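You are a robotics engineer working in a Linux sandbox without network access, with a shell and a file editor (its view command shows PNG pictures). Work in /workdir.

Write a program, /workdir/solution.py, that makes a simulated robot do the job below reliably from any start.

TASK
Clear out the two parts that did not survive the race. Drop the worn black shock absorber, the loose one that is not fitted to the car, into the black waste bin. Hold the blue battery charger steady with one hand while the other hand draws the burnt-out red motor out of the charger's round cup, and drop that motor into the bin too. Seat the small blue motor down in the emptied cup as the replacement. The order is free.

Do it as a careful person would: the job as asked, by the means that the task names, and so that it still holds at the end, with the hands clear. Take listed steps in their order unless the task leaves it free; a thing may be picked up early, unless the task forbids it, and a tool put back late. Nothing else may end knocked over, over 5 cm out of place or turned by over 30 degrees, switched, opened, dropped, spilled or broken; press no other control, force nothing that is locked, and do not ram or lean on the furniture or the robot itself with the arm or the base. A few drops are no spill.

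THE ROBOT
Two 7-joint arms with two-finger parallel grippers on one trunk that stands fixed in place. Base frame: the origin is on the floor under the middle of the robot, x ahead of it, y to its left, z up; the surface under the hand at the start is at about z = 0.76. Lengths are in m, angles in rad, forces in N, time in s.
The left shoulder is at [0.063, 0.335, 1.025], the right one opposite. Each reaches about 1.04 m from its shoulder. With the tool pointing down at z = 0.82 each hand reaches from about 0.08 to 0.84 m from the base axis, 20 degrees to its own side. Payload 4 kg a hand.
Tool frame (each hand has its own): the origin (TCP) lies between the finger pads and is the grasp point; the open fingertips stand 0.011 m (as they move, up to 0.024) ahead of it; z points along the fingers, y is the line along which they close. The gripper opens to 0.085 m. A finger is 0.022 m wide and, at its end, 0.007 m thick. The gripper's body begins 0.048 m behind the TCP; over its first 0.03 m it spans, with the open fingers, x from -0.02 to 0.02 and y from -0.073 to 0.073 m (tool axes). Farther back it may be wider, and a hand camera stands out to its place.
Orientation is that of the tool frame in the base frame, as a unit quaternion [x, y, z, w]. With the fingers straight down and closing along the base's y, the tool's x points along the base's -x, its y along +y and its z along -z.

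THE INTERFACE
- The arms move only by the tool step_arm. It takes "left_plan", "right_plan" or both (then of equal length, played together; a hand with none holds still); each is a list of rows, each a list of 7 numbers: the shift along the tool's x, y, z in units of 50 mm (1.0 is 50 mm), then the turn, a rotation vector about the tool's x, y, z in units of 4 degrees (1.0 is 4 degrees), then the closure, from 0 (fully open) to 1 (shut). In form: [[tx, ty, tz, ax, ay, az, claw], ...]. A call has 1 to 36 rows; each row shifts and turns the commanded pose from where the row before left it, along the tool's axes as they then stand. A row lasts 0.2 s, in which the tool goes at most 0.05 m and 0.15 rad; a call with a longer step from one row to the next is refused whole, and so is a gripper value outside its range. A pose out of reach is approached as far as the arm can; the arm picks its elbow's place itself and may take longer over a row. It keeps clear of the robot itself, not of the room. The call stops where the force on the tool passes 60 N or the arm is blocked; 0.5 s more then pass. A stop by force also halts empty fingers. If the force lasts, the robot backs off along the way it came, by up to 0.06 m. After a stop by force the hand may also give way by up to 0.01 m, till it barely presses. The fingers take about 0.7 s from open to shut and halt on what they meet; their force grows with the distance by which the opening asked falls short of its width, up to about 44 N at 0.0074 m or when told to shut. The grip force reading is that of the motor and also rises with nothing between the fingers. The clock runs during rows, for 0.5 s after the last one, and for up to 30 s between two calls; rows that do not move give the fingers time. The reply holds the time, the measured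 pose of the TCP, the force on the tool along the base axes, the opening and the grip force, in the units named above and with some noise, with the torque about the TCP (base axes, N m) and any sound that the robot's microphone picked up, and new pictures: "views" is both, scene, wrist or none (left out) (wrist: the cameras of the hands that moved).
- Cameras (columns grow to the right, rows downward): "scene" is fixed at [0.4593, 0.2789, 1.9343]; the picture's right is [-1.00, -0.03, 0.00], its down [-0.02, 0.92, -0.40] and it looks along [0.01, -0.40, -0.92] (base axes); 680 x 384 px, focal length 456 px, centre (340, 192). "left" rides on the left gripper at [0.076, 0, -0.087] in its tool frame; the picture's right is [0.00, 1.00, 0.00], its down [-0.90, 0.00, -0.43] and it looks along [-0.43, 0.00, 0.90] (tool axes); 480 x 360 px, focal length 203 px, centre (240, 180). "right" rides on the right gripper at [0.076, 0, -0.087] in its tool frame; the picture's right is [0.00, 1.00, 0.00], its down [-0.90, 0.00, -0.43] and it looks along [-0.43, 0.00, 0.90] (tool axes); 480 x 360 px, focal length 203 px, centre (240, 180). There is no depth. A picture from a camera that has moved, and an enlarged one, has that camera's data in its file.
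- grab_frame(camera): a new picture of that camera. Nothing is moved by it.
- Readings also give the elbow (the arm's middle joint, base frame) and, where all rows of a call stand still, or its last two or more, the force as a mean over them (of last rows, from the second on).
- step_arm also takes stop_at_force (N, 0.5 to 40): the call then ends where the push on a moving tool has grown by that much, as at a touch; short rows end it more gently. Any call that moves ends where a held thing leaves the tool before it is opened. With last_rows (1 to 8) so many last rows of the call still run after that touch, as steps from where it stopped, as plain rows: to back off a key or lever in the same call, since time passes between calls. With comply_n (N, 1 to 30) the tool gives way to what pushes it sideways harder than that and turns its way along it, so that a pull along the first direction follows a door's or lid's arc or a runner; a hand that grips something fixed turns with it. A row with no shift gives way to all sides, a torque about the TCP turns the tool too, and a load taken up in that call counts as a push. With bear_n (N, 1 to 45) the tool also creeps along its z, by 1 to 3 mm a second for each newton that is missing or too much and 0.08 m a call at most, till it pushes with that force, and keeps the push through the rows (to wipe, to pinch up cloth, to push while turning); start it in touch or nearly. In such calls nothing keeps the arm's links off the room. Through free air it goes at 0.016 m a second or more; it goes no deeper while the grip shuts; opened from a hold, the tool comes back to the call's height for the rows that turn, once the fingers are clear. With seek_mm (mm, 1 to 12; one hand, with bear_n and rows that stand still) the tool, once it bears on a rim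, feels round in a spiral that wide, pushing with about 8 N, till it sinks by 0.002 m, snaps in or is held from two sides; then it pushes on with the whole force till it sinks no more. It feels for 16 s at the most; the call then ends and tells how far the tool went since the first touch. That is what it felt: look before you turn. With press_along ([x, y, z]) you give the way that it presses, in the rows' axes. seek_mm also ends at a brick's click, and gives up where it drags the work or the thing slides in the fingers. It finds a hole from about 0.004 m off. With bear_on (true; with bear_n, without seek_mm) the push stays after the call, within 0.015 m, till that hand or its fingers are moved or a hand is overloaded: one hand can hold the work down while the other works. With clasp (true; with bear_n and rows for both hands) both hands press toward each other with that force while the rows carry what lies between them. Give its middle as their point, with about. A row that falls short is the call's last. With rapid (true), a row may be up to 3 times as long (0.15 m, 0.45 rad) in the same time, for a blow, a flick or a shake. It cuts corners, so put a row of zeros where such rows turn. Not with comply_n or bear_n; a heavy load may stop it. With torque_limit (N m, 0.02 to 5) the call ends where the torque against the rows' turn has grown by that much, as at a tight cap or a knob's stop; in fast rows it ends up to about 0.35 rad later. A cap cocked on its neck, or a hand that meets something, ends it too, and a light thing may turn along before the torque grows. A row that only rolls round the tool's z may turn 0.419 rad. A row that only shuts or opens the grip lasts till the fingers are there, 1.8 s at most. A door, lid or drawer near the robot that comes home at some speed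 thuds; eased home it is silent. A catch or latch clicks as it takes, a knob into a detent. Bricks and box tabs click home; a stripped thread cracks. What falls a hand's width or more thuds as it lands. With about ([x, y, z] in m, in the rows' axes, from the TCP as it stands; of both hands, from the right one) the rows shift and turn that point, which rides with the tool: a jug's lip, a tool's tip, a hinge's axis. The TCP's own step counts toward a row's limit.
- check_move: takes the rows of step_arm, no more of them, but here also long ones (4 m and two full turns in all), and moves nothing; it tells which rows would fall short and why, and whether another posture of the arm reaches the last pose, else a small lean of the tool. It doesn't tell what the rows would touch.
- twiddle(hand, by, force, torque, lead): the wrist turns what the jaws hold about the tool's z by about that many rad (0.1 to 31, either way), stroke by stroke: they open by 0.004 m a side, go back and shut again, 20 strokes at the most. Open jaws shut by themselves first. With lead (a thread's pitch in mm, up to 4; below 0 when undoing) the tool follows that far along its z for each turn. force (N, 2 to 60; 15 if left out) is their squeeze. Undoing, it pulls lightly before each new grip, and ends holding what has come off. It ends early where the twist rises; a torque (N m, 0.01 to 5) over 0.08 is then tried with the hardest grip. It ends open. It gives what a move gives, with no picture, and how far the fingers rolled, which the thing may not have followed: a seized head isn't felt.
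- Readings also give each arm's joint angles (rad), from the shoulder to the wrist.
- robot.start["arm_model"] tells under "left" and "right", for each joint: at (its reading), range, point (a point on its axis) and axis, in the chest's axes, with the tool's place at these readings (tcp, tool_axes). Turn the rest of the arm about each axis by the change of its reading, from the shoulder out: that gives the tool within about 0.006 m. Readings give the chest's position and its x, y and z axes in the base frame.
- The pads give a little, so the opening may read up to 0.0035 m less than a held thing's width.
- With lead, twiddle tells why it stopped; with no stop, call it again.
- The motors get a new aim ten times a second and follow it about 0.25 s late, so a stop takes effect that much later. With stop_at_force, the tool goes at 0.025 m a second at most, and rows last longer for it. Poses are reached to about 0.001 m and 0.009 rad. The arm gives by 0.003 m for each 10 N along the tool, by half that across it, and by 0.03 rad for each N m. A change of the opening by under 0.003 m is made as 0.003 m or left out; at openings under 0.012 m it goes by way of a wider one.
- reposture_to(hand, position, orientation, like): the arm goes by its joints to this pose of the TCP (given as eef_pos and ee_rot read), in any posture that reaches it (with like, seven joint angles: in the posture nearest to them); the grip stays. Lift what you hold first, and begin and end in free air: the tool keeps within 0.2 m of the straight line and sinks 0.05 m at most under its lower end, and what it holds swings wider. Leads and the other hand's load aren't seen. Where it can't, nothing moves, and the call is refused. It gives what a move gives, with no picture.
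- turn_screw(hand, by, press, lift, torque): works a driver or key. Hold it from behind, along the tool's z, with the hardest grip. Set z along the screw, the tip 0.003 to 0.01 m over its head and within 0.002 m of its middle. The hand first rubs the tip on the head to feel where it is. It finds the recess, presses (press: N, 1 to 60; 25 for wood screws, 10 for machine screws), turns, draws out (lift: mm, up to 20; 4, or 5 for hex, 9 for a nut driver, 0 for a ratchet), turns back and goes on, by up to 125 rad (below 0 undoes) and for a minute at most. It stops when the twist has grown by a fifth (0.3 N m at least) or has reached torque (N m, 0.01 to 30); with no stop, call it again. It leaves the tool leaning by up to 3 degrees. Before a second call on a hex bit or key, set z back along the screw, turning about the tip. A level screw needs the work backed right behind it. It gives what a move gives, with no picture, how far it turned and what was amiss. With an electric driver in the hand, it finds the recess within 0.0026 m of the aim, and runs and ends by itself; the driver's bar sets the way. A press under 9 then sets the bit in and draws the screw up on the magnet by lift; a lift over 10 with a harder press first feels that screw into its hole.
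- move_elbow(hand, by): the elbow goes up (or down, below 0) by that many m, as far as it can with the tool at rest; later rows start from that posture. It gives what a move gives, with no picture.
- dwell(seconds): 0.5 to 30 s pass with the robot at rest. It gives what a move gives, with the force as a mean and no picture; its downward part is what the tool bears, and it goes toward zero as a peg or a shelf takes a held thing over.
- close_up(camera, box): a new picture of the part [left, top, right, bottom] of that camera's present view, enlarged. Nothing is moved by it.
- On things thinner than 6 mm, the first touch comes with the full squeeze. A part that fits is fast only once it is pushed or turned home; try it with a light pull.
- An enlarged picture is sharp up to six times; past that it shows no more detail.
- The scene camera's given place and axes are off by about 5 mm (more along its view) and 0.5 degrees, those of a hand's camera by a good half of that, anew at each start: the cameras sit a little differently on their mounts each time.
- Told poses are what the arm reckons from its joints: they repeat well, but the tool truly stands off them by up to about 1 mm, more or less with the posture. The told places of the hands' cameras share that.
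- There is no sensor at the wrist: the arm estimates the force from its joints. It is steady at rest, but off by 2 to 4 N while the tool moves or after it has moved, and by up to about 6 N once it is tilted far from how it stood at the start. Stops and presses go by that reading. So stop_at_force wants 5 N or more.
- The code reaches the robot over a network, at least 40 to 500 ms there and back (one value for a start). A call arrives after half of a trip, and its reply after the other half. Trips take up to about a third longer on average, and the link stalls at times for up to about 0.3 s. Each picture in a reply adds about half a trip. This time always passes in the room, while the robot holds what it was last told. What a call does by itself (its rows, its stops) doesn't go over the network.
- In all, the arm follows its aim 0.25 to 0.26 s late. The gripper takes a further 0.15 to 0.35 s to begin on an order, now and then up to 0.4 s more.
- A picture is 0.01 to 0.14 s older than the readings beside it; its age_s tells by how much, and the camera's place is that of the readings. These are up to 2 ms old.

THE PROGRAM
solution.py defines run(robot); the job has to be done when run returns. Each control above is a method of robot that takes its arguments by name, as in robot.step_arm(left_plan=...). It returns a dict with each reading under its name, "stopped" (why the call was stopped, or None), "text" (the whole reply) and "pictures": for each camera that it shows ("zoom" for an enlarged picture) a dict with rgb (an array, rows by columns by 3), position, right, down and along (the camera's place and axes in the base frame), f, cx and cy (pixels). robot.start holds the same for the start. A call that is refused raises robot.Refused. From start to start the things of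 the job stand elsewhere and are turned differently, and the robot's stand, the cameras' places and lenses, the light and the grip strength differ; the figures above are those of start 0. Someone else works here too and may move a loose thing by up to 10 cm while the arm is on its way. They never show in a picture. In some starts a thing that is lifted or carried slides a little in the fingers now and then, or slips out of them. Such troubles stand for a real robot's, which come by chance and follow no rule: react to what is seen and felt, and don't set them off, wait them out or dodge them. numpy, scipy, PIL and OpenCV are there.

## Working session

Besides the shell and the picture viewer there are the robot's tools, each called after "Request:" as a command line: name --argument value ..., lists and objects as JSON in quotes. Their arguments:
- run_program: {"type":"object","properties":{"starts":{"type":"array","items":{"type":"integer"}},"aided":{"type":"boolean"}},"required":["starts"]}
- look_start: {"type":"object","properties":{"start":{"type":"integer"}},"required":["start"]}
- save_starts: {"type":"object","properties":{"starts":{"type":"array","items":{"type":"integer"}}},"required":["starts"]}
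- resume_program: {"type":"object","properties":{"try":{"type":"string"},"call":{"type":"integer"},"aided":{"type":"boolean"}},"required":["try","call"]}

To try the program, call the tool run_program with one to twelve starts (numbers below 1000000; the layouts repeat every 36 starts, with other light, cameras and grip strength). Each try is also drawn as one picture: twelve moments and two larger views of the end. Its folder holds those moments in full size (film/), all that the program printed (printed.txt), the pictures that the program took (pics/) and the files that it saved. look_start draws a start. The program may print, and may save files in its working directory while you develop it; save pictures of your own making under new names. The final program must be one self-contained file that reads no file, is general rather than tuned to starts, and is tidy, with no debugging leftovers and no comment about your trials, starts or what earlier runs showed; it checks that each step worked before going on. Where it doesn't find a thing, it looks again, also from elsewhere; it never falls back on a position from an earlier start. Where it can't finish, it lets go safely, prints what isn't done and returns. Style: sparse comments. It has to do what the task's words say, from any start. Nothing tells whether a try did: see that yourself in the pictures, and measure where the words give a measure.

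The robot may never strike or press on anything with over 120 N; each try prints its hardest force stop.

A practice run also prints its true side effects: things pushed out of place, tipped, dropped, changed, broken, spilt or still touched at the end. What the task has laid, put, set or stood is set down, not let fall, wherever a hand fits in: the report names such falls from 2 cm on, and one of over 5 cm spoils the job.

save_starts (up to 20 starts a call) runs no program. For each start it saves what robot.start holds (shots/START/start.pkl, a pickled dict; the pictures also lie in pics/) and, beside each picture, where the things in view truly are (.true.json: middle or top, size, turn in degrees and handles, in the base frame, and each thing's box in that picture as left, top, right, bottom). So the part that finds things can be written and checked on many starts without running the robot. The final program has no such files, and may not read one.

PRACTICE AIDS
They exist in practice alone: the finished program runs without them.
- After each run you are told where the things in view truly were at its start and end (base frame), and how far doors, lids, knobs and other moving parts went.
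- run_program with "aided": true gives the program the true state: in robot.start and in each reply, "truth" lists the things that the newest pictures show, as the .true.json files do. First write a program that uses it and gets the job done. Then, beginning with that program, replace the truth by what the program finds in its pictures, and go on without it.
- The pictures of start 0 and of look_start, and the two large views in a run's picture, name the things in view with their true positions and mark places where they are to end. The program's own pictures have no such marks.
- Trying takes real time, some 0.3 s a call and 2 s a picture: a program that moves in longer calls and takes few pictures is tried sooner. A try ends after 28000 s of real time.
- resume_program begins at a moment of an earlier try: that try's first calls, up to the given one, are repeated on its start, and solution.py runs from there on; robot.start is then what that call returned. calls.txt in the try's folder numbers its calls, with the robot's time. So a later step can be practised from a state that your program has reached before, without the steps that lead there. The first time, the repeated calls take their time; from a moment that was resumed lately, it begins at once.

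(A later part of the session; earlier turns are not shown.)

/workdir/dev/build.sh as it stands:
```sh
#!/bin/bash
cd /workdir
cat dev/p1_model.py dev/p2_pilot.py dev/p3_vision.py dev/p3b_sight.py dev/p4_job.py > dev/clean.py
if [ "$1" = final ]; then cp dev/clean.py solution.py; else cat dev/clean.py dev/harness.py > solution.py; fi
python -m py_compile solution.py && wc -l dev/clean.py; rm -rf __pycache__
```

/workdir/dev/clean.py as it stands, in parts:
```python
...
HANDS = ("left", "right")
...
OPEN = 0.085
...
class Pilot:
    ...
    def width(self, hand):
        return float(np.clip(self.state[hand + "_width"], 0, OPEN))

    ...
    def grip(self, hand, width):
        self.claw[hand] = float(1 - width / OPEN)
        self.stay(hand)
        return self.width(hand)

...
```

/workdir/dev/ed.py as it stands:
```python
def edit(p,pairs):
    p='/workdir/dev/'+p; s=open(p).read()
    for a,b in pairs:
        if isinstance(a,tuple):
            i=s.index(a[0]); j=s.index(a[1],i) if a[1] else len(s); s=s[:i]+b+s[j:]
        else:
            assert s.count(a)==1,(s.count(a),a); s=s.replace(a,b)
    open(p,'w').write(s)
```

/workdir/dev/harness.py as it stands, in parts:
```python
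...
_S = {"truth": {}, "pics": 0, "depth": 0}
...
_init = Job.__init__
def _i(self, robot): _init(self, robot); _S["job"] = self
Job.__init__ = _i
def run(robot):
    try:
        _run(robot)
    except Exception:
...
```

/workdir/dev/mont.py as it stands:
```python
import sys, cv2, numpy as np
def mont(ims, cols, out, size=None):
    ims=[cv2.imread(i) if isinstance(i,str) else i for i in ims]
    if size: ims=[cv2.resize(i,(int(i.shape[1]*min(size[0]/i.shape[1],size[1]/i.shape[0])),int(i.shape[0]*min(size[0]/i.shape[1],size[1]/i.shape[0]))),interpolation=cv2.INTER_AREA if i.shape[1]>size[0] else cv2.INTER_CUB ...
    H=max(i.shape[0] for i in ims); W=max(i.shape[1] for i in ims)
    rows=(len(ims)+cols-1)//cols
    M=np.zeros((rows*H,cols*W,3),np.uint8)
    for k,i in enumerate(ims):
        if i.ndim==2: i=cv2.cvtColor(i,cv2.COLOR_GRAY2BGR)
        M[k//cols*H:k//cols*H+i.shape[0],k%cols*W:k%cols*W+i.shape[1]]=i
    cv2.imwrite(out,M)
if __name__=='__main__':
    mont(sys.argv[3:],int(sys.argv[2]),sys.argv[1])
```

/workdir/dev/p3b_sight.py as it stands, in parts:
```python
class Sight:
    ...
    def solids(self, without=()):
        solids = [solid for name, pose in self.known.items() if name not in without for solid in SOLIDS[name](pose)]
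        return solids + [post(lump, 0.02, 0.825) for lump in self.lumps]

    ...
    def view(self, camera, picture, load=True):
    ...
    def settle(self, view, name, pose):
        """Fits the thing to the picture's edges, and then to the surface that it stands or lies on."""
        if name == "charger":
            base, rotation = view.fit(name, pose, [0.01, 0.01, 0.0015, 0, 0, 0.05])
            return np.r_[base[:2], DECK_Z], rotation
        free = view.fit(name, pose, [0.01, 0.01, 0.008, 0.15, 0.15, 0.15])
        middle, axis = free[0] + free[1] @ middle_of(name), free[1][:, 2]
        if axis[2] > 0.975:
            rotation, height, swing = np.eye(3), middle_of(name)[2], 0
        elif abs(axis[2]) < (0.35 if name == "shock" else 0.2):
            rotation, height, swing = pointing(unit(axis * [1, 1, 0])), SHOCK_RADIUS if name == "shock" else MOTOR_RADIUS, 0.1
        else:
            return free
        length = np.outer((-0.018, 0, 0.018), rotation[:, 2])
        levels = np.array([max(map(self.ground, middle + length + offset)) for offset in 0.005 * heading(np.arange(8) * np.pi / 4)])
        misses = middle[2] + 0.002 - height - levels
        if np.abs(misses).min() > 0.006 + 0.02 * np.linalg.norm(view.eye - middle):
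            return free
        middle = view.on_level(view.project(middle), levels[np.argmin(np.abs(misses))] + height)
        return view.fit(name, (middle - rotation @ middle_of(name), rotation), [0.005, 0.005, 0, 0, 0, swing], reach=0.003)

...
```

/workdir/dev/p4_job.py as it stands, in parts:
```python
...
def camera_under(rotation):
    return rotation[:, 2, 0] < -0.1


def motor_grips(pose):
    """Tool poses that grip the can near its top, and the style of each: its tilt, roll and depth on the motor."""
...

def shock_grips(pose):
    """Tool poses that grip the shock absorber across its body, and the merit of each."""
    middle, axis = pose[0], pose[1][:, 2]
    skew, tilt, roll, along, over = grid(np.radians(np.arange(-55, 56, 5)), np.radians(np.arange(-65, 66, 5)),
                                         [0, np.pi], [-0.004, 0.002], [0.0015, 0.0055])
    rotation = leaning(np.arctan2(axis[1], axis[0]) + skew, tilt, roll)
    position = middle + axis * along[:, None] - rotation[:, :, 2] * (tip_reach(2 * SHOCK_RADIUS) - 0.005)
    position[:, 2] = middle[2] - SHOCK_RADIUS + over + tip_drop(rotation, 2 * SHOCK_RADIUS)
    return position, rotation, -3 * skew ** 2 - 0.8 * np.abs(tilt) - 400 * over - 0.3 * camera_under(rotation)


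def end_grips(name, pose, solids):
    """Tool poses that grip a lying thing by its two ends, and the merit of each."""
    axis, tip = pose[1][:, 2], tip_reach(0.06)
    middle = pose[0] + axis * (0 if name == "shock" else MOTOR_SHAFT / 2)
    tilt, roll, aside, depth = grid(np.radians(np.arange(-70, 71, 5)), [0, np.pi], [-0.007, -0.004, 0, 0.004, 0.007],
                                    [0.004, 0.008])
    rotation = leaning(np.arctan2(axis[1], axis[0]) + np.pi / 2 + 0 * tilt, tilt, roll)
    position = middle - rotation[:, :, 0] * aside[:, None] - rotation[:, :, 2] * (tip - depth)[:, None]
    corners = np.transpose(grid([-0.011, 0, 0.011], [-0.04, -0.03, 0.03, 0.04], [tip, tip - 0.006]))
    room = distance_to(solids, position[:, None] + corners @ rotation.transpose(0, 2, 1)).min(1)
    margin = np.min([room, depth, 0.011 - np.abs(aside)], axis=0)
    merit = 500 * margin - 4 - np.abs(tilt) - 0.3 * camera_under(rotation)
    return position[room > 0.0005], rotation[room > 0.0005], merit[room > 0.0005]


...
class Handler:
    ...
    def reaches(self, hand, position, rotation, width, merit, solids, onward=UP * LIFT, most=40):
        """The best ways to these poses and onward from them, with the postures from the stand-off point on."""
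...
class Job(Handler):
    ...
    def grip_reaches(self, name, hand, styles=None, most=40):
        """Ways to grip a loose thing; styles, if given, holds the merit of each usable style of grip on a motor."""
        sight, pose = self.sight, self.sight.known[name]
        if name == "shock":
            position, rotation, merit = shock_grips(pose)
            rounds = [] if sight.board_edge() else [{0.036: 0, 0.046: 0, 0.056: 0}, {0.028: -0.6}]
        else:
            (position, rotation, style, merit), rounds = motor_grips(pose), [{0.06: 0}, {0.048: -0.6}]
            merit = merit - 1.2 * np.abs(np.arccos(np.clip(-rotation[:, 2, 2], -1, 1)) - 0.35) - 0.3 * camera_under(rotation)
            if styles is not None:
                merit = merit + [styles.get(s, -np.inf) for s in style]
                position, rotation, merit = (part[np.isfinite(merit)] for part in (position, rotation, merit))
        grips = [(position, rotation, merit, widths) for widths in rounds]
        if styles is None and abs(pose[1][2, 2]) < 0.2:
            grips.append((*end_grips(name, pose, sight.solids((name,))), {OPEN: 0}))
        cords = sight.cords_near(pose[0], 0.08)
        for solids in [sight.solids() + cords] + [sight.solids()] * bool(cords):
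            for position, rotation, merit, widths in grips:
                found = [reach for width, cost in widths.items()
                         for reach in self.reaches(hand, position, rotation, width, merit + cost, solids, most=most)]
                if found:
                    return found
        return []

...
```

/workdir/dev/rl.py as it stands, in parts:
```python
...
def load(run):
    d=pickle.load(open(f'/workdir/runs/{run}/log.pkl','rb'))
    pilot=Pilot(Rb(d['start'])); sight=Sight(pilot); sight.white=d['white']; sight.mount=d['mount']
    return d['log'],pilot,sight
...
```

```bash
cd /workdir; grep -v "lumps" runs/022_start31/dbg.txt | cut -c1-165 | head -150
```

```text
orient  t=46
 -> bench [0.900 0.076 0.760] -1 [0.525 0.093 0.800] yaw-17 err[6.0 4.0] true yaw-16 tilt0 [0.320 -0.190 0.760] yaw0 err[-4.0 5.0] true yaw140 tilt0
search blue t=58
 look_down_on [0.849 0.027 0.793] t=58
  park left t=65
  -> right
 = blue pic8 [0.794 0.198 0.800] ax[0.00 0.00 1.00] err[1.6 0.3 0.0] true yaw63 tilt0
 = shock pic8 [0.758 -0.090 0.768] ax[0.05 -1.00 0.00] err[2.4 1.0 0.0] true yaw-76 tilt36
= red pic8 [0.571 0.056 0.829] ax[0.00 0.00 1.00] err[5.1 2.8 0.0] true yaw-16 tilt0
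discard shock t=72
 pick_up shock t=72
  close_in shock t=72
   !! NoWay no hand can get at the shock absorber
  push_out  t=72
   close_in shock t=72
    !! NoWay no hand can get at the shock absorber
forget shock pic8
discard red t=72
 draw_red  t=72
  close_in charger t=72
   come_to l [0.495 0.172 0.826] az0 t0 w22 m5.9 t=72
   = charger pic10 [0.510 0.086 0.800] yaw-16 err[-9.4 -3.4] true yaw-16 tilt0
   come_to l [0.478 0.164 0.826] az0 t0 w22 m6.0 t=82
  pinch l [0.478 0.164 0.826] az0 t0 w22 m6.0 t=85
   # step_arm 89.3 ["stopped in row 3 (left hand): the force on the tool changed by as much as was asked; the commanded pose now lies on the row's line, as far along
   !! Trouble the grip missed the charger
discard shock t=92
 search shock t=92
  look_down_on [0.759 -0.093 0.793] t=92
   -> right
  = shock pic15 [0.757 -0.091 0.768] ax[0.12 -0.99 0.00] err[0.8 -0.3 0.0] true yaw-76 tilt36
 pick_up shock t=94
  close_in shock t=94
   !! NoWay no hand can get at the shock absorber
  push_out  t=94
   close_in shock t=94
    !! NoWay no hand can get at the shock absorber
forget shock pic15
discard red t=94
 draw_red  t=94
  close_in charger t=94
   come_to l [0.502 0.157 0.827] az-16 t5v w22 m5.5 t=94
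   = charger pic17 [0.509 0.087 0.800] yaw-16 err[-10.1 -2.0] true yaw-16 tilt0
   come_to l [0.501 0.158 0.827] az-16 t5v w22 m5.5 t=100
  pinch l [0.501 0.158 0.827] az-16 t5v w22 m5.5 t=102
   -> width 0.0040
  close_in red t=110
   come_to r [0.554 0.048 0.851] az60 t20 w60 m1.5 t=110
   = red pic21 [0.567 0.052 0.827] ax[0.00 0.00 1.00] err[1.3 -1.1 -2.0] true yaw-16 tilt0
   = shock pic21 [0.755 -0.088 0.768] ax[0.23 -0.97 0.00] err[-1.4 2.6 0.0] true yaw-76 tilt36
   come_to r [0.566 0.049 0.849] az60 t20 w60 m1.6 t=115
  pinch r [0.566 0.049 0.849] az60 t20 w60 m1.6 t=117
   -> width 0.0353
 throw_away  t=129
  carry  t=129
   -> [0.320 -0.190 1.100] tilt 0
  = bin pic25 [0.326 -0.196 0.760] yaw0 err[2.0 -1.0] true yaw140 tilt0
  lower_into_bin  t=135
   -> [0.306 -0.196 0.850]
seat_blue  t=145
 pick_up blue t=145
  close_in blue t=145
   come_to l [0.791 0.201 0.822] az-40 t20 w60 m2.3 t=145
   = blue pic27 [0.798 0.192 0.819] ax[-0.01 -0.00 1.00] err[6.2 -5.5 19.2] true yaw63 tilt0
   come_to l [0.795 0.195 0.841] az-39 t20 w60 m2.6 t=159
  pinch l [0.795 0.195 0.841] az-39 t20 w60 m2.6 t=164
   -> width 0.0353
 hover  t=172
  carry  t=172
   -> [0.554 0.054 0.911] tilt 20
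 lower_into_cup  t=177
  in_hand  t=177
   -> pic31 moved [-0.7 -0.1 0.1] [0.555 0.051 0.889] ax[0.00 0.00 1.00] err[4.8 -6.5 18.9] true yaw52 tilt1
  = charger pic32 [0.525 0.089 0.800] yaw-16 err[5.7 0.3] true yaw-16 tilt0
  # step_arm 180.0 ["stopped in row 2 (left hand): the force on the tool changed by as much as was asked; the commanded pose now lies on the row's line, as far along
  # step_arm 198.2 ['the left tool went since the first touch: [-0.0027, 0.005, 0.0004]']
  -> False base [0.5721 0.0547 0.8550] F[-1.0 -1.3 0.0]
 hover  t=200
  carry  t=200
   -> [0.569 0.054 0.911] tilt 20
 lower_into_cup  t=203
  in_hand  t=203
   -> pic34 moved [-4.5 0.4 -3.5] [0.570 0.054 0.890] ax[0.11 -0.06 0.99] err[6.6 -4.2 19.1] true yaw76 tilt8
  = charger pic35 [0.524 0.091 0.800] yaw-16 err[5.5 1.6] true yaw-16 tilt0
  # step_arm 206.9 ["stopped in row 3 (left hand): the force on the tool changed by as much as was asked; the commanded pose now lies on the row's line, as far along
  # step_arm 224.0 ['the left tool went since the first touch: [0.0012, -0.009, -0.0137]', 'stopped in row 4 (left hand): it sank and bears again, or is held from tw
  -> False base [0.5712 0.0545 0.8625] F[-0.4 0.3 -0.7]
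 hover  t=226
  carry  t=226
   -> [0.568 0.055 0.910] tilt 27
 lower_into_cup  t=229
  in_hand  t=229
   -> pic37 moved [0.0 0.0 0.0] [0.572 0.055 0.889] ax[0.00 0.00 1.00] err[14.9 -1.5 13.3] true yaw97 tilt36
  = charger pic38 [0.522 0.095 0.800] yaw-18 err[4.9 7.6] true yaw-17 tilt0
  # step_arm 232.5 ["stopped in row 3 (left hand): the force on the tool changed by as much as was asked; the commanded pose now lies on the row's line, as far along
  # step_arm 243.2 ['the left tool went since the first touch: [0.005, -0.0044, -0.0061]', 'stopped in row 4 (left hand): it sank and bears again, or is held from tw
  -> False base [0.5678 0.0566 0.8619] F[1.8 0.4 -2.1]
 hover  t=245
  carry  t=245
   -> [0.564 0.056 0.910] tilt 27
 lower_into_cup  t=247
  in_hand  t=247
   -> pic40 moved [0.0 0.0 0.0] [0.567 0.057 0.889] ax[-0.00 -0.00 1.00] err[16.1 6.5 9.0] true yaw119 tilt54
  = charger pic41 [0.522 0.096 0.800] yaw-18 err[5.0 8.6] true yaw-17 tilt0
  # step_arm 250.5 ["stopped in row 3 (left hand): the force on the tool changed by as much as was asked; the commanded pose now lies on the row's line, as far along
  # step_arm 255.8 ['the left tool went since the first touch: [-0.0033, -0.0011, -0.0055]', 'stopped in row 4 (left hand): it sank and bears again, or is held from 
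  -> False base [0.5677 0.0576 0.8622] F[1.9 0.7 -2.2]
 !! Trouble the blue motor does not go into the cup
put_down  t=257
 hover  t=257
  carry  t=257
   -> [0.656 -0.000 0.868] tilt 27
 # step_arm 264.4 ["stopped in row 6 (left hand): the force on the tool changed by as much as was asked; the commanded pose now lies on the row's line, as far along 
 = blue pic41 [0.660 -0.000 0.781] ax[0.00 -0.00 1.00] err[109.0 -50.4 -99.1] true yaw119 tilt54
discard shock t=267
 pick_up shock t=267
  close_in shock t=267
   !! NoWay no hand can get at the shock absorber
  push_out  t=267
   close_in shock t=267
    !! NoWay no hand can get at the shock absorber
forget shock pic41
seat_blue  t=267
 pick_up blue t=267
  close_in blue t=267
   come_to l [0.657 -0.001 0.803] az10 t20 w60 m2.5 t=267
   = blue pic43 [0.648 -0.003 0.788] ax[0.99 0.15 -0.05] err[6.3 0.4 10.3] true yaw99 tilt90
   = shock pic43 [0.771 -0.099 0.768] ax[0.14 -0.99 0.00] err[14.9 -8.2 0.0] true yaw-76 tilt36
   !! NoWay no hand can get at the blue motor
  close_in blue t=277
   come_to l [0.659 -0.001 0.798] az9 t7 w60 m1.2 t=277
   = blue pic45 [0.653 -0.001 0.790] ax[0.99 0.15 0.05] err[10.8 1.6 12.4] true yaw99 tilt90
   come_to l [0.662 0.000 0.801] az9 t18 w60 m1.4 t=288
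  pinch l [0.662 0.000 0.801] az9 t18 w60 m1.4 t=291
   -> width 0.0353
  put_down  t=300
   hover  t=300
    carry  t=300
     -> [0.647 -0.064 0.849] tilt 18
   # step_arm 309.8 ["stopped in row 5 (left hand): the force on the tool changed by as much as was asked; the commanded pose now lies on the row's line, as far alon
   = blue pic47 [0.650 -0.055 0.790] ax[-0.36 -0.93 0.05] err[7.7 -52.5 12.1] true yaw99 tilt90
  close_in blue t=313
   come_to r [0.644 -0.071 0.800] az69 t27 w60 m1.3 t=313
    park left t=319
   = blue pic49 [0.655 -0.046 0.778] ax[-0.36 -0.93 -0.00] err[-0.3 -1.4 0.0] true yaw-21 tilt90
   come_to r [0.649 -0.062 0.787] az69 t25 w60 m1.5 t=332
  pinch r [0.649 -0.062 0.787] az69 t25 w60 m1.5 t=335
   -> width 0.0347
 hover  t=344
  carry  t=344
```

```bash
cd /workdir; python - <<'EOF'
import pickle,numpy as np
for r in ('022_start31','020_start31'):
    d=pickle.load(open(f'runs/{r}/log.pkl','rb')); print(r,{k:(v*1000).round(1) for k,v in d['mount'].items()},d['start']['left_width'])
EOF
grep -H "Upset" runs/01[678]*/dbg.txt runs/02[01]*/dbg.txt | sed 's/runs.//; s/.dbg.txt: */ /' | cut -c1-90; ls -d runs/01[678]* runs/02[01]* | wc -l
```

```text
022_start31 {'left': array([ 15.3,   1.2, -15.3]), 'right': array([-3.7,  2. ,  0.7])} 0.0
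020_start31 {'left': array([1.5, 1. , 0.5]), 'right': array([-4.4,  1.6,  0.8])} 0.0853
016_start34 !! Upset the blue motor was moved
017_start19 !! Upset the blue motor was moved
017_start19 !! Upset the blue motor slipped out of the fingers
018_start28 !! Upset the blue motor was moved
018_start31 !! Upset the shock absorber slipped out of the fingers
018_start33 !! Upset the red motor slipped out of the fingers
018_start33 !! Upset the blue motor slipped out of the fingers
018_start33 !! Upset the blue motor slipped out of the fingers
018_start53 !! Upset the blue motor slipped out of the fingers
020_start23 !! Upset the blue motor was moved
020_start33 !! Upset the red motor slipped out of the fingers
020_start5 !! Upset the blue motor was moved
37
```

```bash
cd /workdir/dev; cat > /tmp/e4.py <<'EOF'
from ed import edit
edit('p3b_sight.py',[
("""        if np.abs(misses).min() > 0.006 + 0.02 * np.linalg.norm(view.eye - middle):
""","""        if np.abs(misses).min() > (0.006 + 0.02 * np.linalg.norm(view.eye - middle) if swing else 0.025):
"""),
])
edit('p4_job.py',[
("def shock_grips(pose):\n    \"\"\"Tool poses that grip the shock absorber across its body, and","def shock_grips(pose, places):\n    \"\"\"Tool poses that grip the shock absorber across its body at these places along it, and"),
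("[0, np.pi], [-0.004, 0.002], [0.0015, 0.0055])","[0, np.pi], places, [0.0015, 0.0055])"),
("                                    [0.004, 0.008])","                                    [0.0025, 0.004, 0.008])"),
(("        if name == \"shock\":\n            position, rotation, merit = shock_grips(pose)","        if styles is None and abs("),'''        if name == "shock":
            grips = [(*shock_grips(pose, (-0.004, 0.002)), (0.036, 0.046, 0.056)),
                     (*shock_grips(pose, (-0.019, -0.011, -0.002, 0.009, 0.017)), (0.03,))]
        else:
            position, rotation, style, merit = motor_grips(pose)
            merit = merit - 1.2 * np.abs(np.arccos(np.clip(-rotation[:, 2, 2], -1, 1)) - 0.35) - 0.3 * camera_under(rotation)
            if styles is not None:
                merit = merit + [styles.get(s, -np.inf) for s in style]
                position, rotation, merit = (part[np.isfinite(merit)] for part in (position, rotation, merit))
            grips = [(position, rotation, merit, (0.06,)), (position, rotation, merit - 0.6, (0.048,))]
'''),
("sight.solids((name,))), {OPEN: 0}))","sight.solids((name,))), (OPEN,)))"),
("""                found = [reach for width, cost in widths.items()
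                         for reach in self.reaches(hand, position, rotation, width, merit + cost, solids, most=most)]
""","""                found = [reach for width in widths for reach in self.reaches(hand, position, rotation, width, merit, solids, most=most)]
"""),
])
edit('harness.py',[
("def _i(self, robot): _init(self, robot); _S[\"job\"] = self\n","""def _i(self, robot):
    _init(self, robot); _S["job"] = self
    for h in HANDS:
        if self.pilot.width(h) < 0.08: self.pilot.grip(h, OPEN)
"""),
])
EOF
PYTHONPATH=. python /tmp/e4.py && ./build.sh; grep -n "def grip_reaches" -A28 p4_job.py
```

```text
1818 dev/clean.py
365:    def grip_reaches(self, name, hand, styles=None, most=40):
366-        """Ways to grip a loose thing; styles, if given, holds the merit of each usable style of grip on a motor."""
367-        sight, pose = self.sight, self.sight.known[name]
368-        if name == "shock":
369-            grips = [(*shock_grips(pose, (-0.004, 0.002)), (0.036, 0.046, 0.056)),
370-                     (*shock_grips(pose, (-0.019, -0.011, -0.002, 0.009, 0.017)), (0.03,))]
371-        else:
372-            position, rotation, style, merit = motor_grips(pose)
373-            merit = merit - 1.2 * np.abs(np.arccos(np.clip(-rotation[:, 2, 2], -1, 1)) - 0.35) - 0.3 * camera_under(rotation)
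374-            if styles is not None:
375-                merit = merit + [styles.get(s, -np.inf) for s in style]
376-                position, rotation, merit = (part[np.isfinite(merit)] for part in (position, rotation, merit))
377-            grips = [(position, rotation, merit, (0.06,)), (position, rotation, merit - 0.6, (0.048,))]
378-        if styles is None and abs(pose[1][2, 2]) < 0.2:
379-            grips.append((*end_grips(name, pose, sight.solids((name,))), (OPEN,)))
380-        cords = sight.cords_near(pose[0], 0.08)
381-        for solids in [sight.solids() + cords] + [sight.solids()] * bool(cords):
382-            for position, rotation, merit, widths in grips:
383-                found = [reach for width in widths for reach in self.reaches(hand, position, rotation, width, merit, solids, most=most)]
384-                if found:
385-                    return found
386-        return []
387-
388-    def waste_reaches(self, name, hands, most=20):
389-        found = []
390-        for hand in hands:
391-            merit = self.bin_merit(hand)
392-            for reach in self.grip_reaches(name, hand, most=most) if np.isfinite(merit) else []:
393-                reach.merit += merit
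```

Request:
resume_program --try "018_start31" --call 29 --aided true

```text
start 31: the program ran to its end; ended at 354 s after 204 calls; force stops 0; side effects: caliper was pushed out of place; connector was pushed out of place; picture: runs/023_start31/film.png
truly, at the start (base frame, m): shock absorber middle [0.834, -0.078, 0.781], turned -90.0 degrees; waste bin middle [0.324, -0.195, 0.895], turned 140.0 degrees; battery charger middle [0.519, 0.089, 0.79], turned -16.0 degrees; electric motor middle [0.566, 0.053, 0.829], turned -16.0 degrees; electric motor middle [0.792, 0.198, 0.8], turned 63.0 degrees; charger motor cup top [0.566, 0.053, 0.802], turned -16.0 degrees; charger mode dial middle [0.461, 0.049, 0.81], turned to 0.0 degrees (shut 0.0, open 120.0)
truly, at the end (base frame, m): shock absorber middle [0.407, -0.21, 0.772], turned 85.0 degrees; waste bin middle [0.325, -0.196, 0.895], turned 140.0 degrees; battery charger middle [0.519, 0.089, 0.79], turned -16.0 degrees; electric motor middle [0.34, -0.242, 0.782], turned 52.0 degrees; electric motor middle [0.564, 0.054, 0.829], turned 59.0 degrees; charger motor cup top [0.566, 0.053, 0.802], turned -16.0 degrees; front right car wheel middle [0.656, -0.177, 0.793], turned to -0.0 degrees (shut 0.0, open 360.0); right steering hub middle [0.659, -0.193, 0.792], turned to -0.0 degrees (shut -18.0, open 18.0); charger start key middle [0.509, 0.035, 0.802], slid to -0.0 (shut 0.0, open 0.002); charger mode dial middle [0.461, 0.049, 0.81], turned to 0.0 degrees (shut 0.0, open 120.0); front suspension arm middle [0.651, -0.212, 0.782], turned to -0.0 degrees (shut 0.0, open 6.0); upper washers drawer middle [0.93, 0.319, 1.008], slid to 0.0 (shut 0.0, open 0.125); battery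 charger cord middle [0.698, 0.103, 0.786]; front suspension arm middle [0.645, -0.291, 0.782], turned to -0.0 degrees (shut 0.0, open 6.0)
truly, parts that move: charger mode dial turns from 0 (shut) to 120 (open) degrees: 0 at the start, 0 to 0 on the way, 0 at the end; front right car wheel turns from 0 (shut) to 360 (open) degrees: -0 at the start, -0 to -0 on the way, -0 at the end; right steering hub turns from -18 (shut) to 18 (open) degrees: -0 at the start, -0 to -0 on the way, -0 at the end; front suspension arm turns from 0 (shut) to 6 (open) degrees: -0 at the start, -0 to -0 on the way, -0 at the end; lower washers drawer slides from 0 (shut) to 125 (open) mm: 0 at the start, 0 to 0 on the way, 0 at the end; upper washers drawer slides from 0 (shut) to 125 (open) mm: 0 at the start, 0 to 0 on the way, 0 at the end; upper bearings drawer slides from 0 (shut) to 125 (open) mm: 0 at the start, 0 to 0 on the way, 0 at the end; lower bearings drawer slides from 0 (shut) to 125 (open) mm: 0 at the start, 0 to 0 on the way, 0 at the end
Done: the shock absorber and the red motor are in the bin, and the blue motor is in the cup.
```

Request:
run_program --starts '[15]' --aided true

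```text
start 15: the program ran to its end; ended at 230 s after 125 calls; force stops 0; side effects: none; picture: runs/024_start15/film.png
truly, at the start (base frame, m): shock absorber middle [0.783, -0.101, 0.769], turned 3.0 degrees; waste bin middle [0.408, -0.281, 0.895], turned 65.0 degrees; battery charger middle [0.508, 0.066, 0.79], turned -38.0 degrees; electric motor middle [0.537, 0.014, 0.829], turned -38.0 degrees; electric motor middle [0.919, 0.164, 0.8], turned -56.0 degrees; charger motor cup top [0.537, 0.014, 0.802], turned -38.0 degrees; charger mode dial middle [0.439, 0.052, 0.81], turned to 0.0 degrees (shut 0.0, open 120.0); charger start key middle [0.478, 0.02, 0.802], slid to -0.0 (shut 0.0, open 0.002)
truly, at the end (base frame, m): shock absorber middle [0.341, -0.306, 0.771], turned 96.0 degrees; waste bin middle [0.408, -0.282, 0.895], turned 65.0 degrees; battery charger middle [0.508, 0.066, 0.79], turned -38.0 degrees; electric motor middle [0.394, -0.344, 0.791], turned -25.0 degrees; electric motor middle [0.537, 0.016, 0.829], turned -74.0 degrees; charger motor cup top [0.537, 0.015, 0.802], turned -38.0 degrees; front right car wheel middle [0.656, -0.178, 0.793], turned to 0.0 degrees (shut 0.0, open 360.0); right steering hub middle [0.659, -0.194, 0.792], turned to -0.0 degrees (shut -18.0, open 18.0); aerial nut middle [0.753, -0.258, 0.823], turned -90.0 degrees; charger mode dial middle [0.439, 0.052, 0.81], turned to 0.0 degrees (shut 0.0, open 120.0); front suspension arm middle [0.651, -0.212, 0.782], turned to -0.0 degrees (shut 0.0, open 6.0); charger start key middle [0.478, 0.02, 0.802], slid to -0.0 (shut 0.0, open 0.002); battery charger cord middle [0.704, 0.074, 0.785]; front suspension arm middle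 [0.645, -0.291, 0.782], turned to -0.0 degrees (shut 0.0, open 6.0)
truly, parts that move: charger mode dial turns from 0 (shut) to 120 (open) degrees: 0 at the start, 0 to 0 on the way, 0 at the end; charger start key slides from 0 (shut) to 2 (open) mm: -0 at the start, -0 to -0 on the way, -0 at the end; motor shaft turns from 0 (shut) to 360 (open) degrees: -0 at the start, -0 to 0.1 on the way, -0 at the end; front right car wheel turns from 0 (shut) to 360 (open) degrees: -0 at the start, -0 to -0 on the way, 0 at the end; right steering hub turns from -18 (shut) to 18 (open) degrees: -0 at the start, -0 to -0 on the way, -0 at the end; front suspension arm turns from 0 (shut) to 6 (open) degrees: -0 at the start, -0 to -0 on the way, -0 at the end; front left car wheel turns from 0 (shut) to 360 (open) degrees: -0 at the start, -0 to -0 on the way, 0 at the end; motor shaft turns from 0 (shut) to 360 (open) degrees: -0 at the start, -0 to -0 on the way, -0 at the end
Done: the shock absorber and the red motor are in the bin, and the blue motor is in the cup.
```

```bash
cd /workdir; grep -v "lumps" runs/023_start31/dbg.txt | cut -c1-150 | sed -n '6,75p'; echo; grep -v "lumps" runs/024_start15/dbg.txt | cut -c1-150 | sed -n '8,45p'
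```

```text
 NOT SEEN blue pic7
 look_down_on [0.892 0.180 0.793] t=68
  -> left
 = blue pic9 [0.792 0.198 0.800] ax[0.00 0.00 1.00] err[0.0 0.3 0.0] true yaw63 tilt0
= red pic9 [0.571 0.056 0.829] ax[0.00 0.00 1.00] err[5.1 2.8 0.0] true yaw-16 tilt0
discard shock t=74
 search shock t=74
  look_down_on [0.842 0.030 0.793] t=74
   -> left
  = shock pic11 [0.755 -0.089 0.768] ax[0.13 -0.99 0.00] err[-0.9 2.0 0.0] true yaw-76 tilt36
 pick_up shock t=76
  close_in shock t=76
   come_to r [0.753 -0.097 0.788] az73 t20 w56 m-0.6 t=76
   = shock pic13 [0.756 -0.092 0.768] ax[0.12 -0.99 0.00] err[0.0 -0.5 0.0] true yaw-76 tilt36
   come_to r [0.755 -0.100 0.788] az77 t20 w56 m-0.4 t=85
  pinch r [0.755 -0.100 0.788] az77 t20 w56 m-0.4 t=87
   -> width 0.0149
  # step_arm 94.6 ['stopped in row 4 (right hand): the held thing left the tool; the commanded pose is now the measured one']
  !! Upset the shock absorber slipped out of the fingers
discard shock t=98
 search shock t=98
  look_down_on [0.755 -0.100 0.793] t=98
   -> right
  = shock pic18 [0.757 -0.090 0.768] ax[0.01 -1.00 0.00] err[1.7 -0.5 0.0] true yaw-85 tilt72
 pick_up shock t=101
  close_in shock t=101
   come_to r [0.755 -0.098 0.788] az71 t20 w56 m-0.3 t=101
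   = shock pic20 [0.757 -0.090 0.768] ax[0.05 -1.00 -0.00] err[1.8 -1.3 0.0] true yaw-85 tilt72
   come_to r [0.755 -0.099 0.788] az73 t20 w56 m-0.3 t=107
  pinch r [0.755 -0.099 0.788] az73 t20 w56 m-0.3 t=109
   -> width 0.0152
  # step_arm 116.6 ['stopped in row 4 (right hand): the held thing left the tool; the commanded pose is now the measured one']
  !! Upset the shock absorber slipped out of the fingers
discard shock t=121
 search shock t=121
  look_down_on [0.755 -0.098 0.793] t=121
   -> right
  = shock pic25 [0.759 -0.088 0.768] ax[0.03 -1.00 0.00] err[0.9 -0.3 0.0] true yaw-93 tilt127
 pick_up shock t=123
  close_in shock t=123
   come_to r [0.757 -0.097 0.788] az72 t20 w56 m-0.3 t=123
   = shock pic27 [0.759 -0.089 0.768] ax[0.07 -1.00 -0.00] err[0.8 -1.3 0.0] true yaw-93 tilt127
   come_to r [0.757 -0.098 0.788] az74 t20 w56 m-0.4 t=129
  pinch r [0.757 -0.098 0.788] az74 t20 w56 m-0.4 t=131
   -> width 0.0149
  # step_arm 138.8 ['stopped in row 4 (right hand): the held thing left the tool; the commanded pose is now the measured one']
  !! Upset the shock absorber slipped out of the fingers
discard shock t=143
 search shock t=143
  look_down_on [0.757 -0.098 0.793] t=143
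   -> right
  = shock pic32 [0.758 -0.088 0.768] ax[0.01 -1.00 0.00] err[1.0 -0.6 0.0] true yaw-96 tilt144
 pick_up shock t=145
  close_in shock t=145
   come_to r [0.756 -0.096 0.788] az71 t20 w56 m-0.3 t=145
   = shock pic34 [0.758 -0.088 0.768] ax[0.01 -1.00 0.00] err[1.2 -1.1 0.0] true yaw-96 tilt144
   come_to r [0.756 -0.096 0.788] az71 t20 w56 m-0.2 t=151
  pinch r [0.756 -0.096 0.788] az71 t20 w56 m-0.2 t=153
   -> width 0.0143
  # step_arm 160.8 ['stopped in row 4 (right hand): the held thing left the tool; the commanded pose is now the measured one']
  !! Upset the shock absorber slipped out of the fingers
discard shock t=165
 search shock t=165
  look_down_on [0.755 -0.096 0.793] t=165
   -> right
  = shock pic39 [0.758 -0.083 0.768] ax[-0.13 -0.99 0.00] err[1.8 1.9 0.0] true yaw-105 tilt178
 pick_up shock t=167
  close_in shock t=167
   come_to r [0.754 -0.091 0.788] az63 t20 w56 m-0.1 t=167
   = shock pic41 [0.757 -0.086 0.768] ax[-0.13 -0.99 0.00] err[1.1 -1.2 0.0] true yaw-105 tilt178

= red pic5 [0.541 0.016 0.829] ax[0.00 0.00 1.00] err[3.6 2.3 0.0] true yaw-38 tilt0
discard shock t=12
 pick_up shock t=12
  close_in shock t=12
   come_to r [0.768 -0.103 0.788] az15 t30 w56 m0.0 t=12
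   = shock pic7 [0.783 -0.100 0.768] ax[1.00 -0.02 0.00] err[-0.3 1.4 -1.0] true yaw3 tilt55
   come_to r [0.770 -0.103 0.788] az24 t30 w56 m-0.4 t=26
  pinch r [0.770 -0.103 0.788] az24 t30 w56 m-0.4 t=32
   !! Trouble the grip missed the shock absorber
discard red t=44
 draw_red  t=44
  close_in charger t=44
   come_to l [0.475 0.143 0.827] az-127 t5v w22 m6.2 t=44
   = charger pic11 [0.507 0.064 0.800] yaw-38 err[-1.2 -1.9] true yaw-38 tilt0
   come_to l [0.474 0.141 0.827] az-128 t5v w22 m6.5 t=57
  pinch l [0.474 0.141 0.827] az-128 t5v w22 m6.5 t=61
   -> width 0.0042
  close_in red t=69
   come_to r [0.535 0.009 0.851] az70 t20 w60 m1.5 t=69
   = red pic15 [0.537 0.016 0.827] ax[0.00 0.00 1.00] err[-0.2 0.8 -2.0] true yaw-38 tilt0
   come_to r [0.536 0.013 0.849] az70 t20 w60 m1.6 t=76
  pinch r [0.536 0.013 0.849] az70 t20 w60 m1.6 t=79
   -> width 0.0357
 throw_away  t=92
  carry  t=92
   -> [0.410 -0.280 1.100] tilt 0
  = bin pic19 [0.407 -0.280 0.760] yaw0 err[-1.0 1.0] true yaw65 tilt0
  lower_into_bin  t=99
   -> [0.407 -0.300 0.850]
seat_blue  t=111
 pick_up blue t=111
  close_in blue t=111
   come_to l [0.914 0.166 0.821] az-10 t30 w60 m2.1 t=111
   = blue pic21 [0.922 0.164 0.800] ax[0.00 0.00 1.00] err[0.4 1.0 0.0] true yaw-54 tilt0
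   come_to l [0.917 0.165 0.821] az-10 t35 w60 m2.2 t=124
  pinch l [0.917 0.165 0.821] az-10 t35 w60 m2.2 t=133
   -> width 0.0357
 hover  t=142
```

```bash
cd /workdir; grep -v "lumps" runs/023_start31/dbg.txt | cut -c1-150 | sed -n '76,125p' | grep -v "look_down\|search\|->.*[tf]$"; echo; grep -v "lumps" runs/024_start15/dbg.txt | cut -c1-150 | sed -n '56,85p'; python dev/rl.py 023_start31 14 15 16 024_start15 8 9 10
```

```text
   come_to r [0.754 -0.094 0.788] az67 t20 w56 m0.0 t=173
  pinch r [0.754 -0.094 0.788] az67 t20 w56 m0.0 t=175
   !! Trouble the grip missed the shock absorber
discard red t=185
 draw_red  t=185
  close_in charger t=185
   come_to l [0.466 0.153 0.827] az-107 t5v w22 m6.2 t=185
   = charger pic45 [0.519 0.086 0.800] yaw-16 err[0.0 -3.4] true yaw-16 tilt0
   come_to l [0.460 0.144 0.827] az-106 t5v w22 m6.4 t=197
  pinch l [0.460 0.144 0.827] az-106 t5v w22 m6.4 t=199
   -> width 0.0040
  close_in red t=207
   come_to r [0.566 0.046 0.851] az100 t20 w60 m1.5 t=207
   = red pic49 [0.566 0.052 0.827] ax[0.00 0.00 1.00] err[0.1 -0.9 -2.0] true yaw-16 tilt0
   come_to r [0.567 0.049 0.849] az100 t20 w60 m1.6 t=212
  pinch r [0.567 0.049 0.849] az100 t20 w60 m1.6 t=214
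   -> width 0.0357
 throw_away  t=230
  carry  t=230
   -> [0.320 -0.195 1.100] tilt 0
  = bin pic53 [0.324 -0.195 0.760] yaw0 err[0.0 0.0] true yaw140 tilt0
  lower_into_bin  t=236
   -> [0.324 -0.215 0.850]
seat_blue  t=246
 pick_up blue t=246
  close_in blue t=246
   come_to l [0.789 0.197 0.822] az30 t20 w60 m2.5 t=246
   = blue pic55 [0.795 0.202 0.800] ax[0.00 0.00 1.00] err[0.5 -0.9 0.0] true yaw63 tilt0
   forget shock pic55
   come_to l [0.792 0.200 0.822] az30 t20 w60 m2.6 t=258
  pinch l [0.792 0.200 0.822] az30 t20 w60 m2.6 t=263
   -> width 0.0353
  # step_arm 271.6 ['stopped in row 7 (left hand): the held thing left the tool; the commanded pose is now the measured one']
  !! Upset the blue motor slipped out of the fingers
seat_blue  t=276
  = blue pic60 [0.795 0.202 0.800] ax[0.00 0.00 1.00] err[0.1 -0.4 0.0] true yaw64 tilt0
  = shock pic60 [0.754 -0.077 0.768] ax[-0.02 -1.00 0.00] err[-1.5 3.0 0.0] true yaw-98 tilt180
 pick_up blue t=277
  close_in blue t=277
   come_to l [0.792 0.200 0.822] az30 t20 w60 m2.5 t=277
   = blue pic62 [0.795 0.201 0.800] ax[0.00 0.00 1.00] err[0.4 -0.5 0.0] true yaw64 tilt0
   come_to l [0.792 0.200 0.822] az30 t20 w60 m2.6 t=288
  pinch l [0.792 0.200 0.822] az30 t20 w60 m2.6 t=292
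   -> width 0.0353
 hover  t=300
  carry  t=300
   -> [0.563 0.048 0.911] tilt 20

 = blue pic29 [0.537 0.017 0.827] ax[0.00 0.00 1.00] err[0.3 0.8 -2.0] true yaw-74 tilt0
discard shock t=156
 pick_up shock t=156
  close_in shock t=156
   come_to r [0.775 -0.103 0.788] az44 t15 w56 m-1.0 t=156
   = shock pic31 [0.784 -0.103 0.768] ax[1.00 0.06 -0.00] err[-0.6 1.4 -1.0] true yaw11 tilt21
   come_to r [0.776 -0.108 0.788] az48 t20 w56 m-1.5 t=166
  pinch r [0.776 -0.108 0.788] az48 t20 w56 m-1.5 t=171
   -> width 0.0163
  # step_arm 179.6 ['stopped in row 4 (right hand): the held thing left the tool; the commanded pose is now the measured one']
  !! Upset the shock absorber slipped out of the fingers
discard shock t=184
 search shock t=184
  look_down_on [0.779 -0.109 0.793] t=184
   -> right
  = shock pic36 [0.781 -0.096 0.768] ax[0.97 0.24 0.00] err[-0.8 2.3 0.0] true yaw16 tilt73
 pick_up shock t=187
  close_in shock t=187
   come_to r [0.774 -0.100 0.788] az44 t15 w56 m0.2 t=187
   = shock pic38 [0.781 -0.097 0.768] ax[0.97 0.23 0.00] err[-1.3 1.4 0.0] true yaw16 tilt73
   come_to r [0.773 -0.101 0.788] az43 t15 w56 m0.2 t=194
  pinch r [0.773 -0.101 0.788] az43 t15 w56 m0.2 t=197
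   -> width 0.0156
 throw_away  t=206
  carry  t=206
   -> [0.407 -0.280 1.100] tilt 15
  = bin pic42 [0.408 -0.280 0.760] yaw0 err[0.0 2.0] true yaw65 tilt0
  lower_into_bin  t=214
   -> [0.408 -0.270 0.950]
park left t=223
```

View /workdir/v/rl.png

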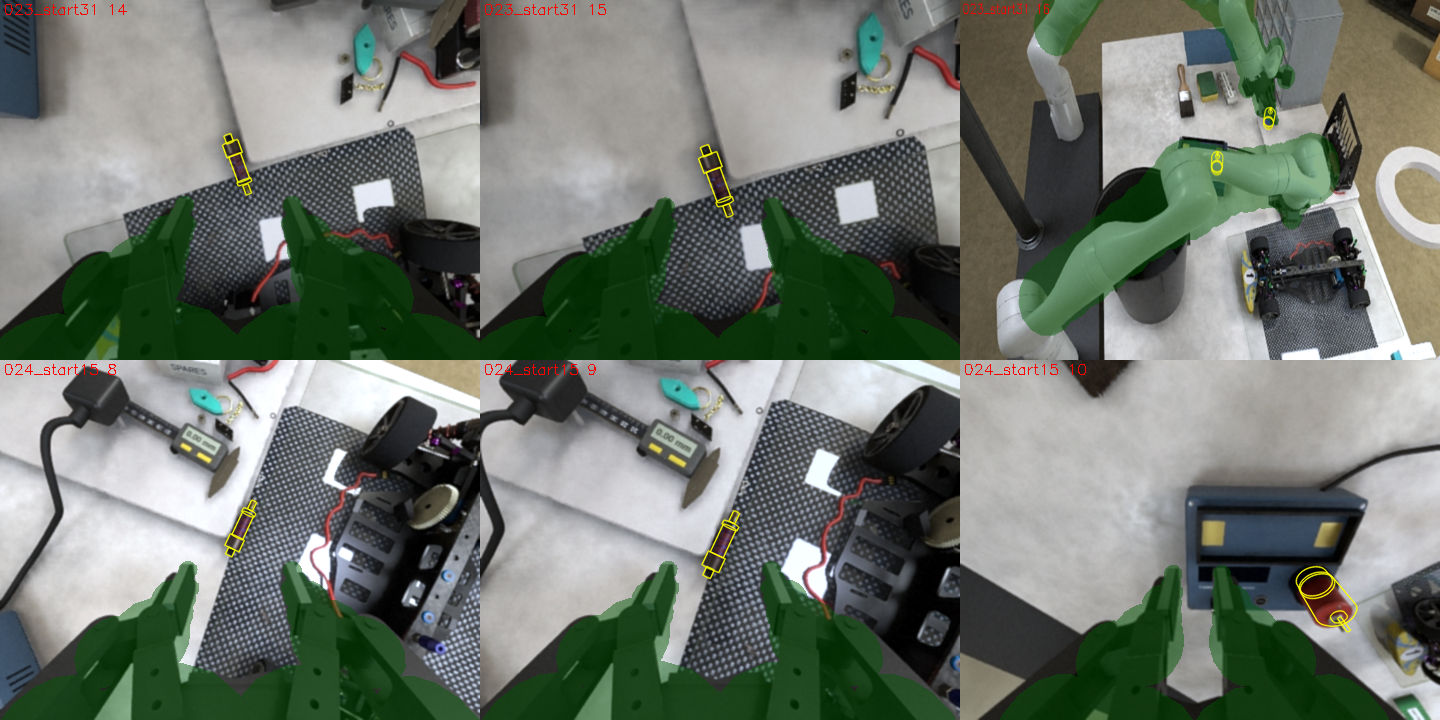

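```bash
cd /workdir; ls; ls dev runs | head -120; wc -l dev/p*.py; cat dev/build.sh
```

```text
dev
pics
runs
shots
solution.py
start0
v
dev:
aided.py
allfake.sh
base0.py
brief.sh
build.sh
c1.py
clean.py
ed.py
exp.py
fake.py
geo.py
gr.py
harness.py
kin0.py
logs.py
mont.py
old
p1_model.py
p2_pilot.py
p3_vision.py
p3b_sight.py
p4_job.py
q1.py
q10.py
q11.py
q12.py
q13.py
q14.py
q2.py
q3.py
q4.py
q5.py
q6.py
q7.py
q8.py
q9.py
rl.py
t1.py
t2.py
vt.py
vt1.py
vt2.py
vt3.py
vt4.py
vt5.py
vt6.py
vt7.py
vt8.py
vt9.py
x1.py

runs:
003_start0
004_start0
005_start0
006_start0
007_start0
008_start0
008_start1
008_start5
008_start8
009_start10
009_start11
009_start2
009_start3
009_start4
009_start6
009_start7
009_start9
010_start0
011_start11
011_start12
011_start13
011_start14
011_start3
011_start4
012_start4
013_start11
013_start13
013_start15
013_start3
013_start4
014_start15
015_start15
016_start15
016_start27
016_start29
016_start34
016_start6
016_start8
017_start16
017_start17
017_start18
017_start19
017_start20
017_start21
017_start22
017_start23
018_start24
018_start25
018_start26
018_start28
018_start30
018_start31
018_start32
018_start33
018_start35
018_start53
019_start33
020_start1
020_start10
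020_start2
020_start23
020_start28
020_start31
020_start33
020_start5
020_start7
020_start9
  289 dev/p1_model.py
  225 dev/p2_pilot.py
  355 dev/p3_vision.py
  316 dev/p3b_sight.py
  633 dev/p4_job.py
 1818 total
#!/bin/bash
cd /workdir
cat dev/p1_model.py dev/p2_pilot.py dev/p3_vision.py dev/p3b_sight.py dev/p4_job.py > dev/clean.py
if [ "$1" = final ]; then cp dev/clean.py solution.py; else cat dev/clean.py dev/harness.py > solution.py; fi
python -m py_compile solution.py && wc -l dev/clean.py; rm -rf __pycache__
```

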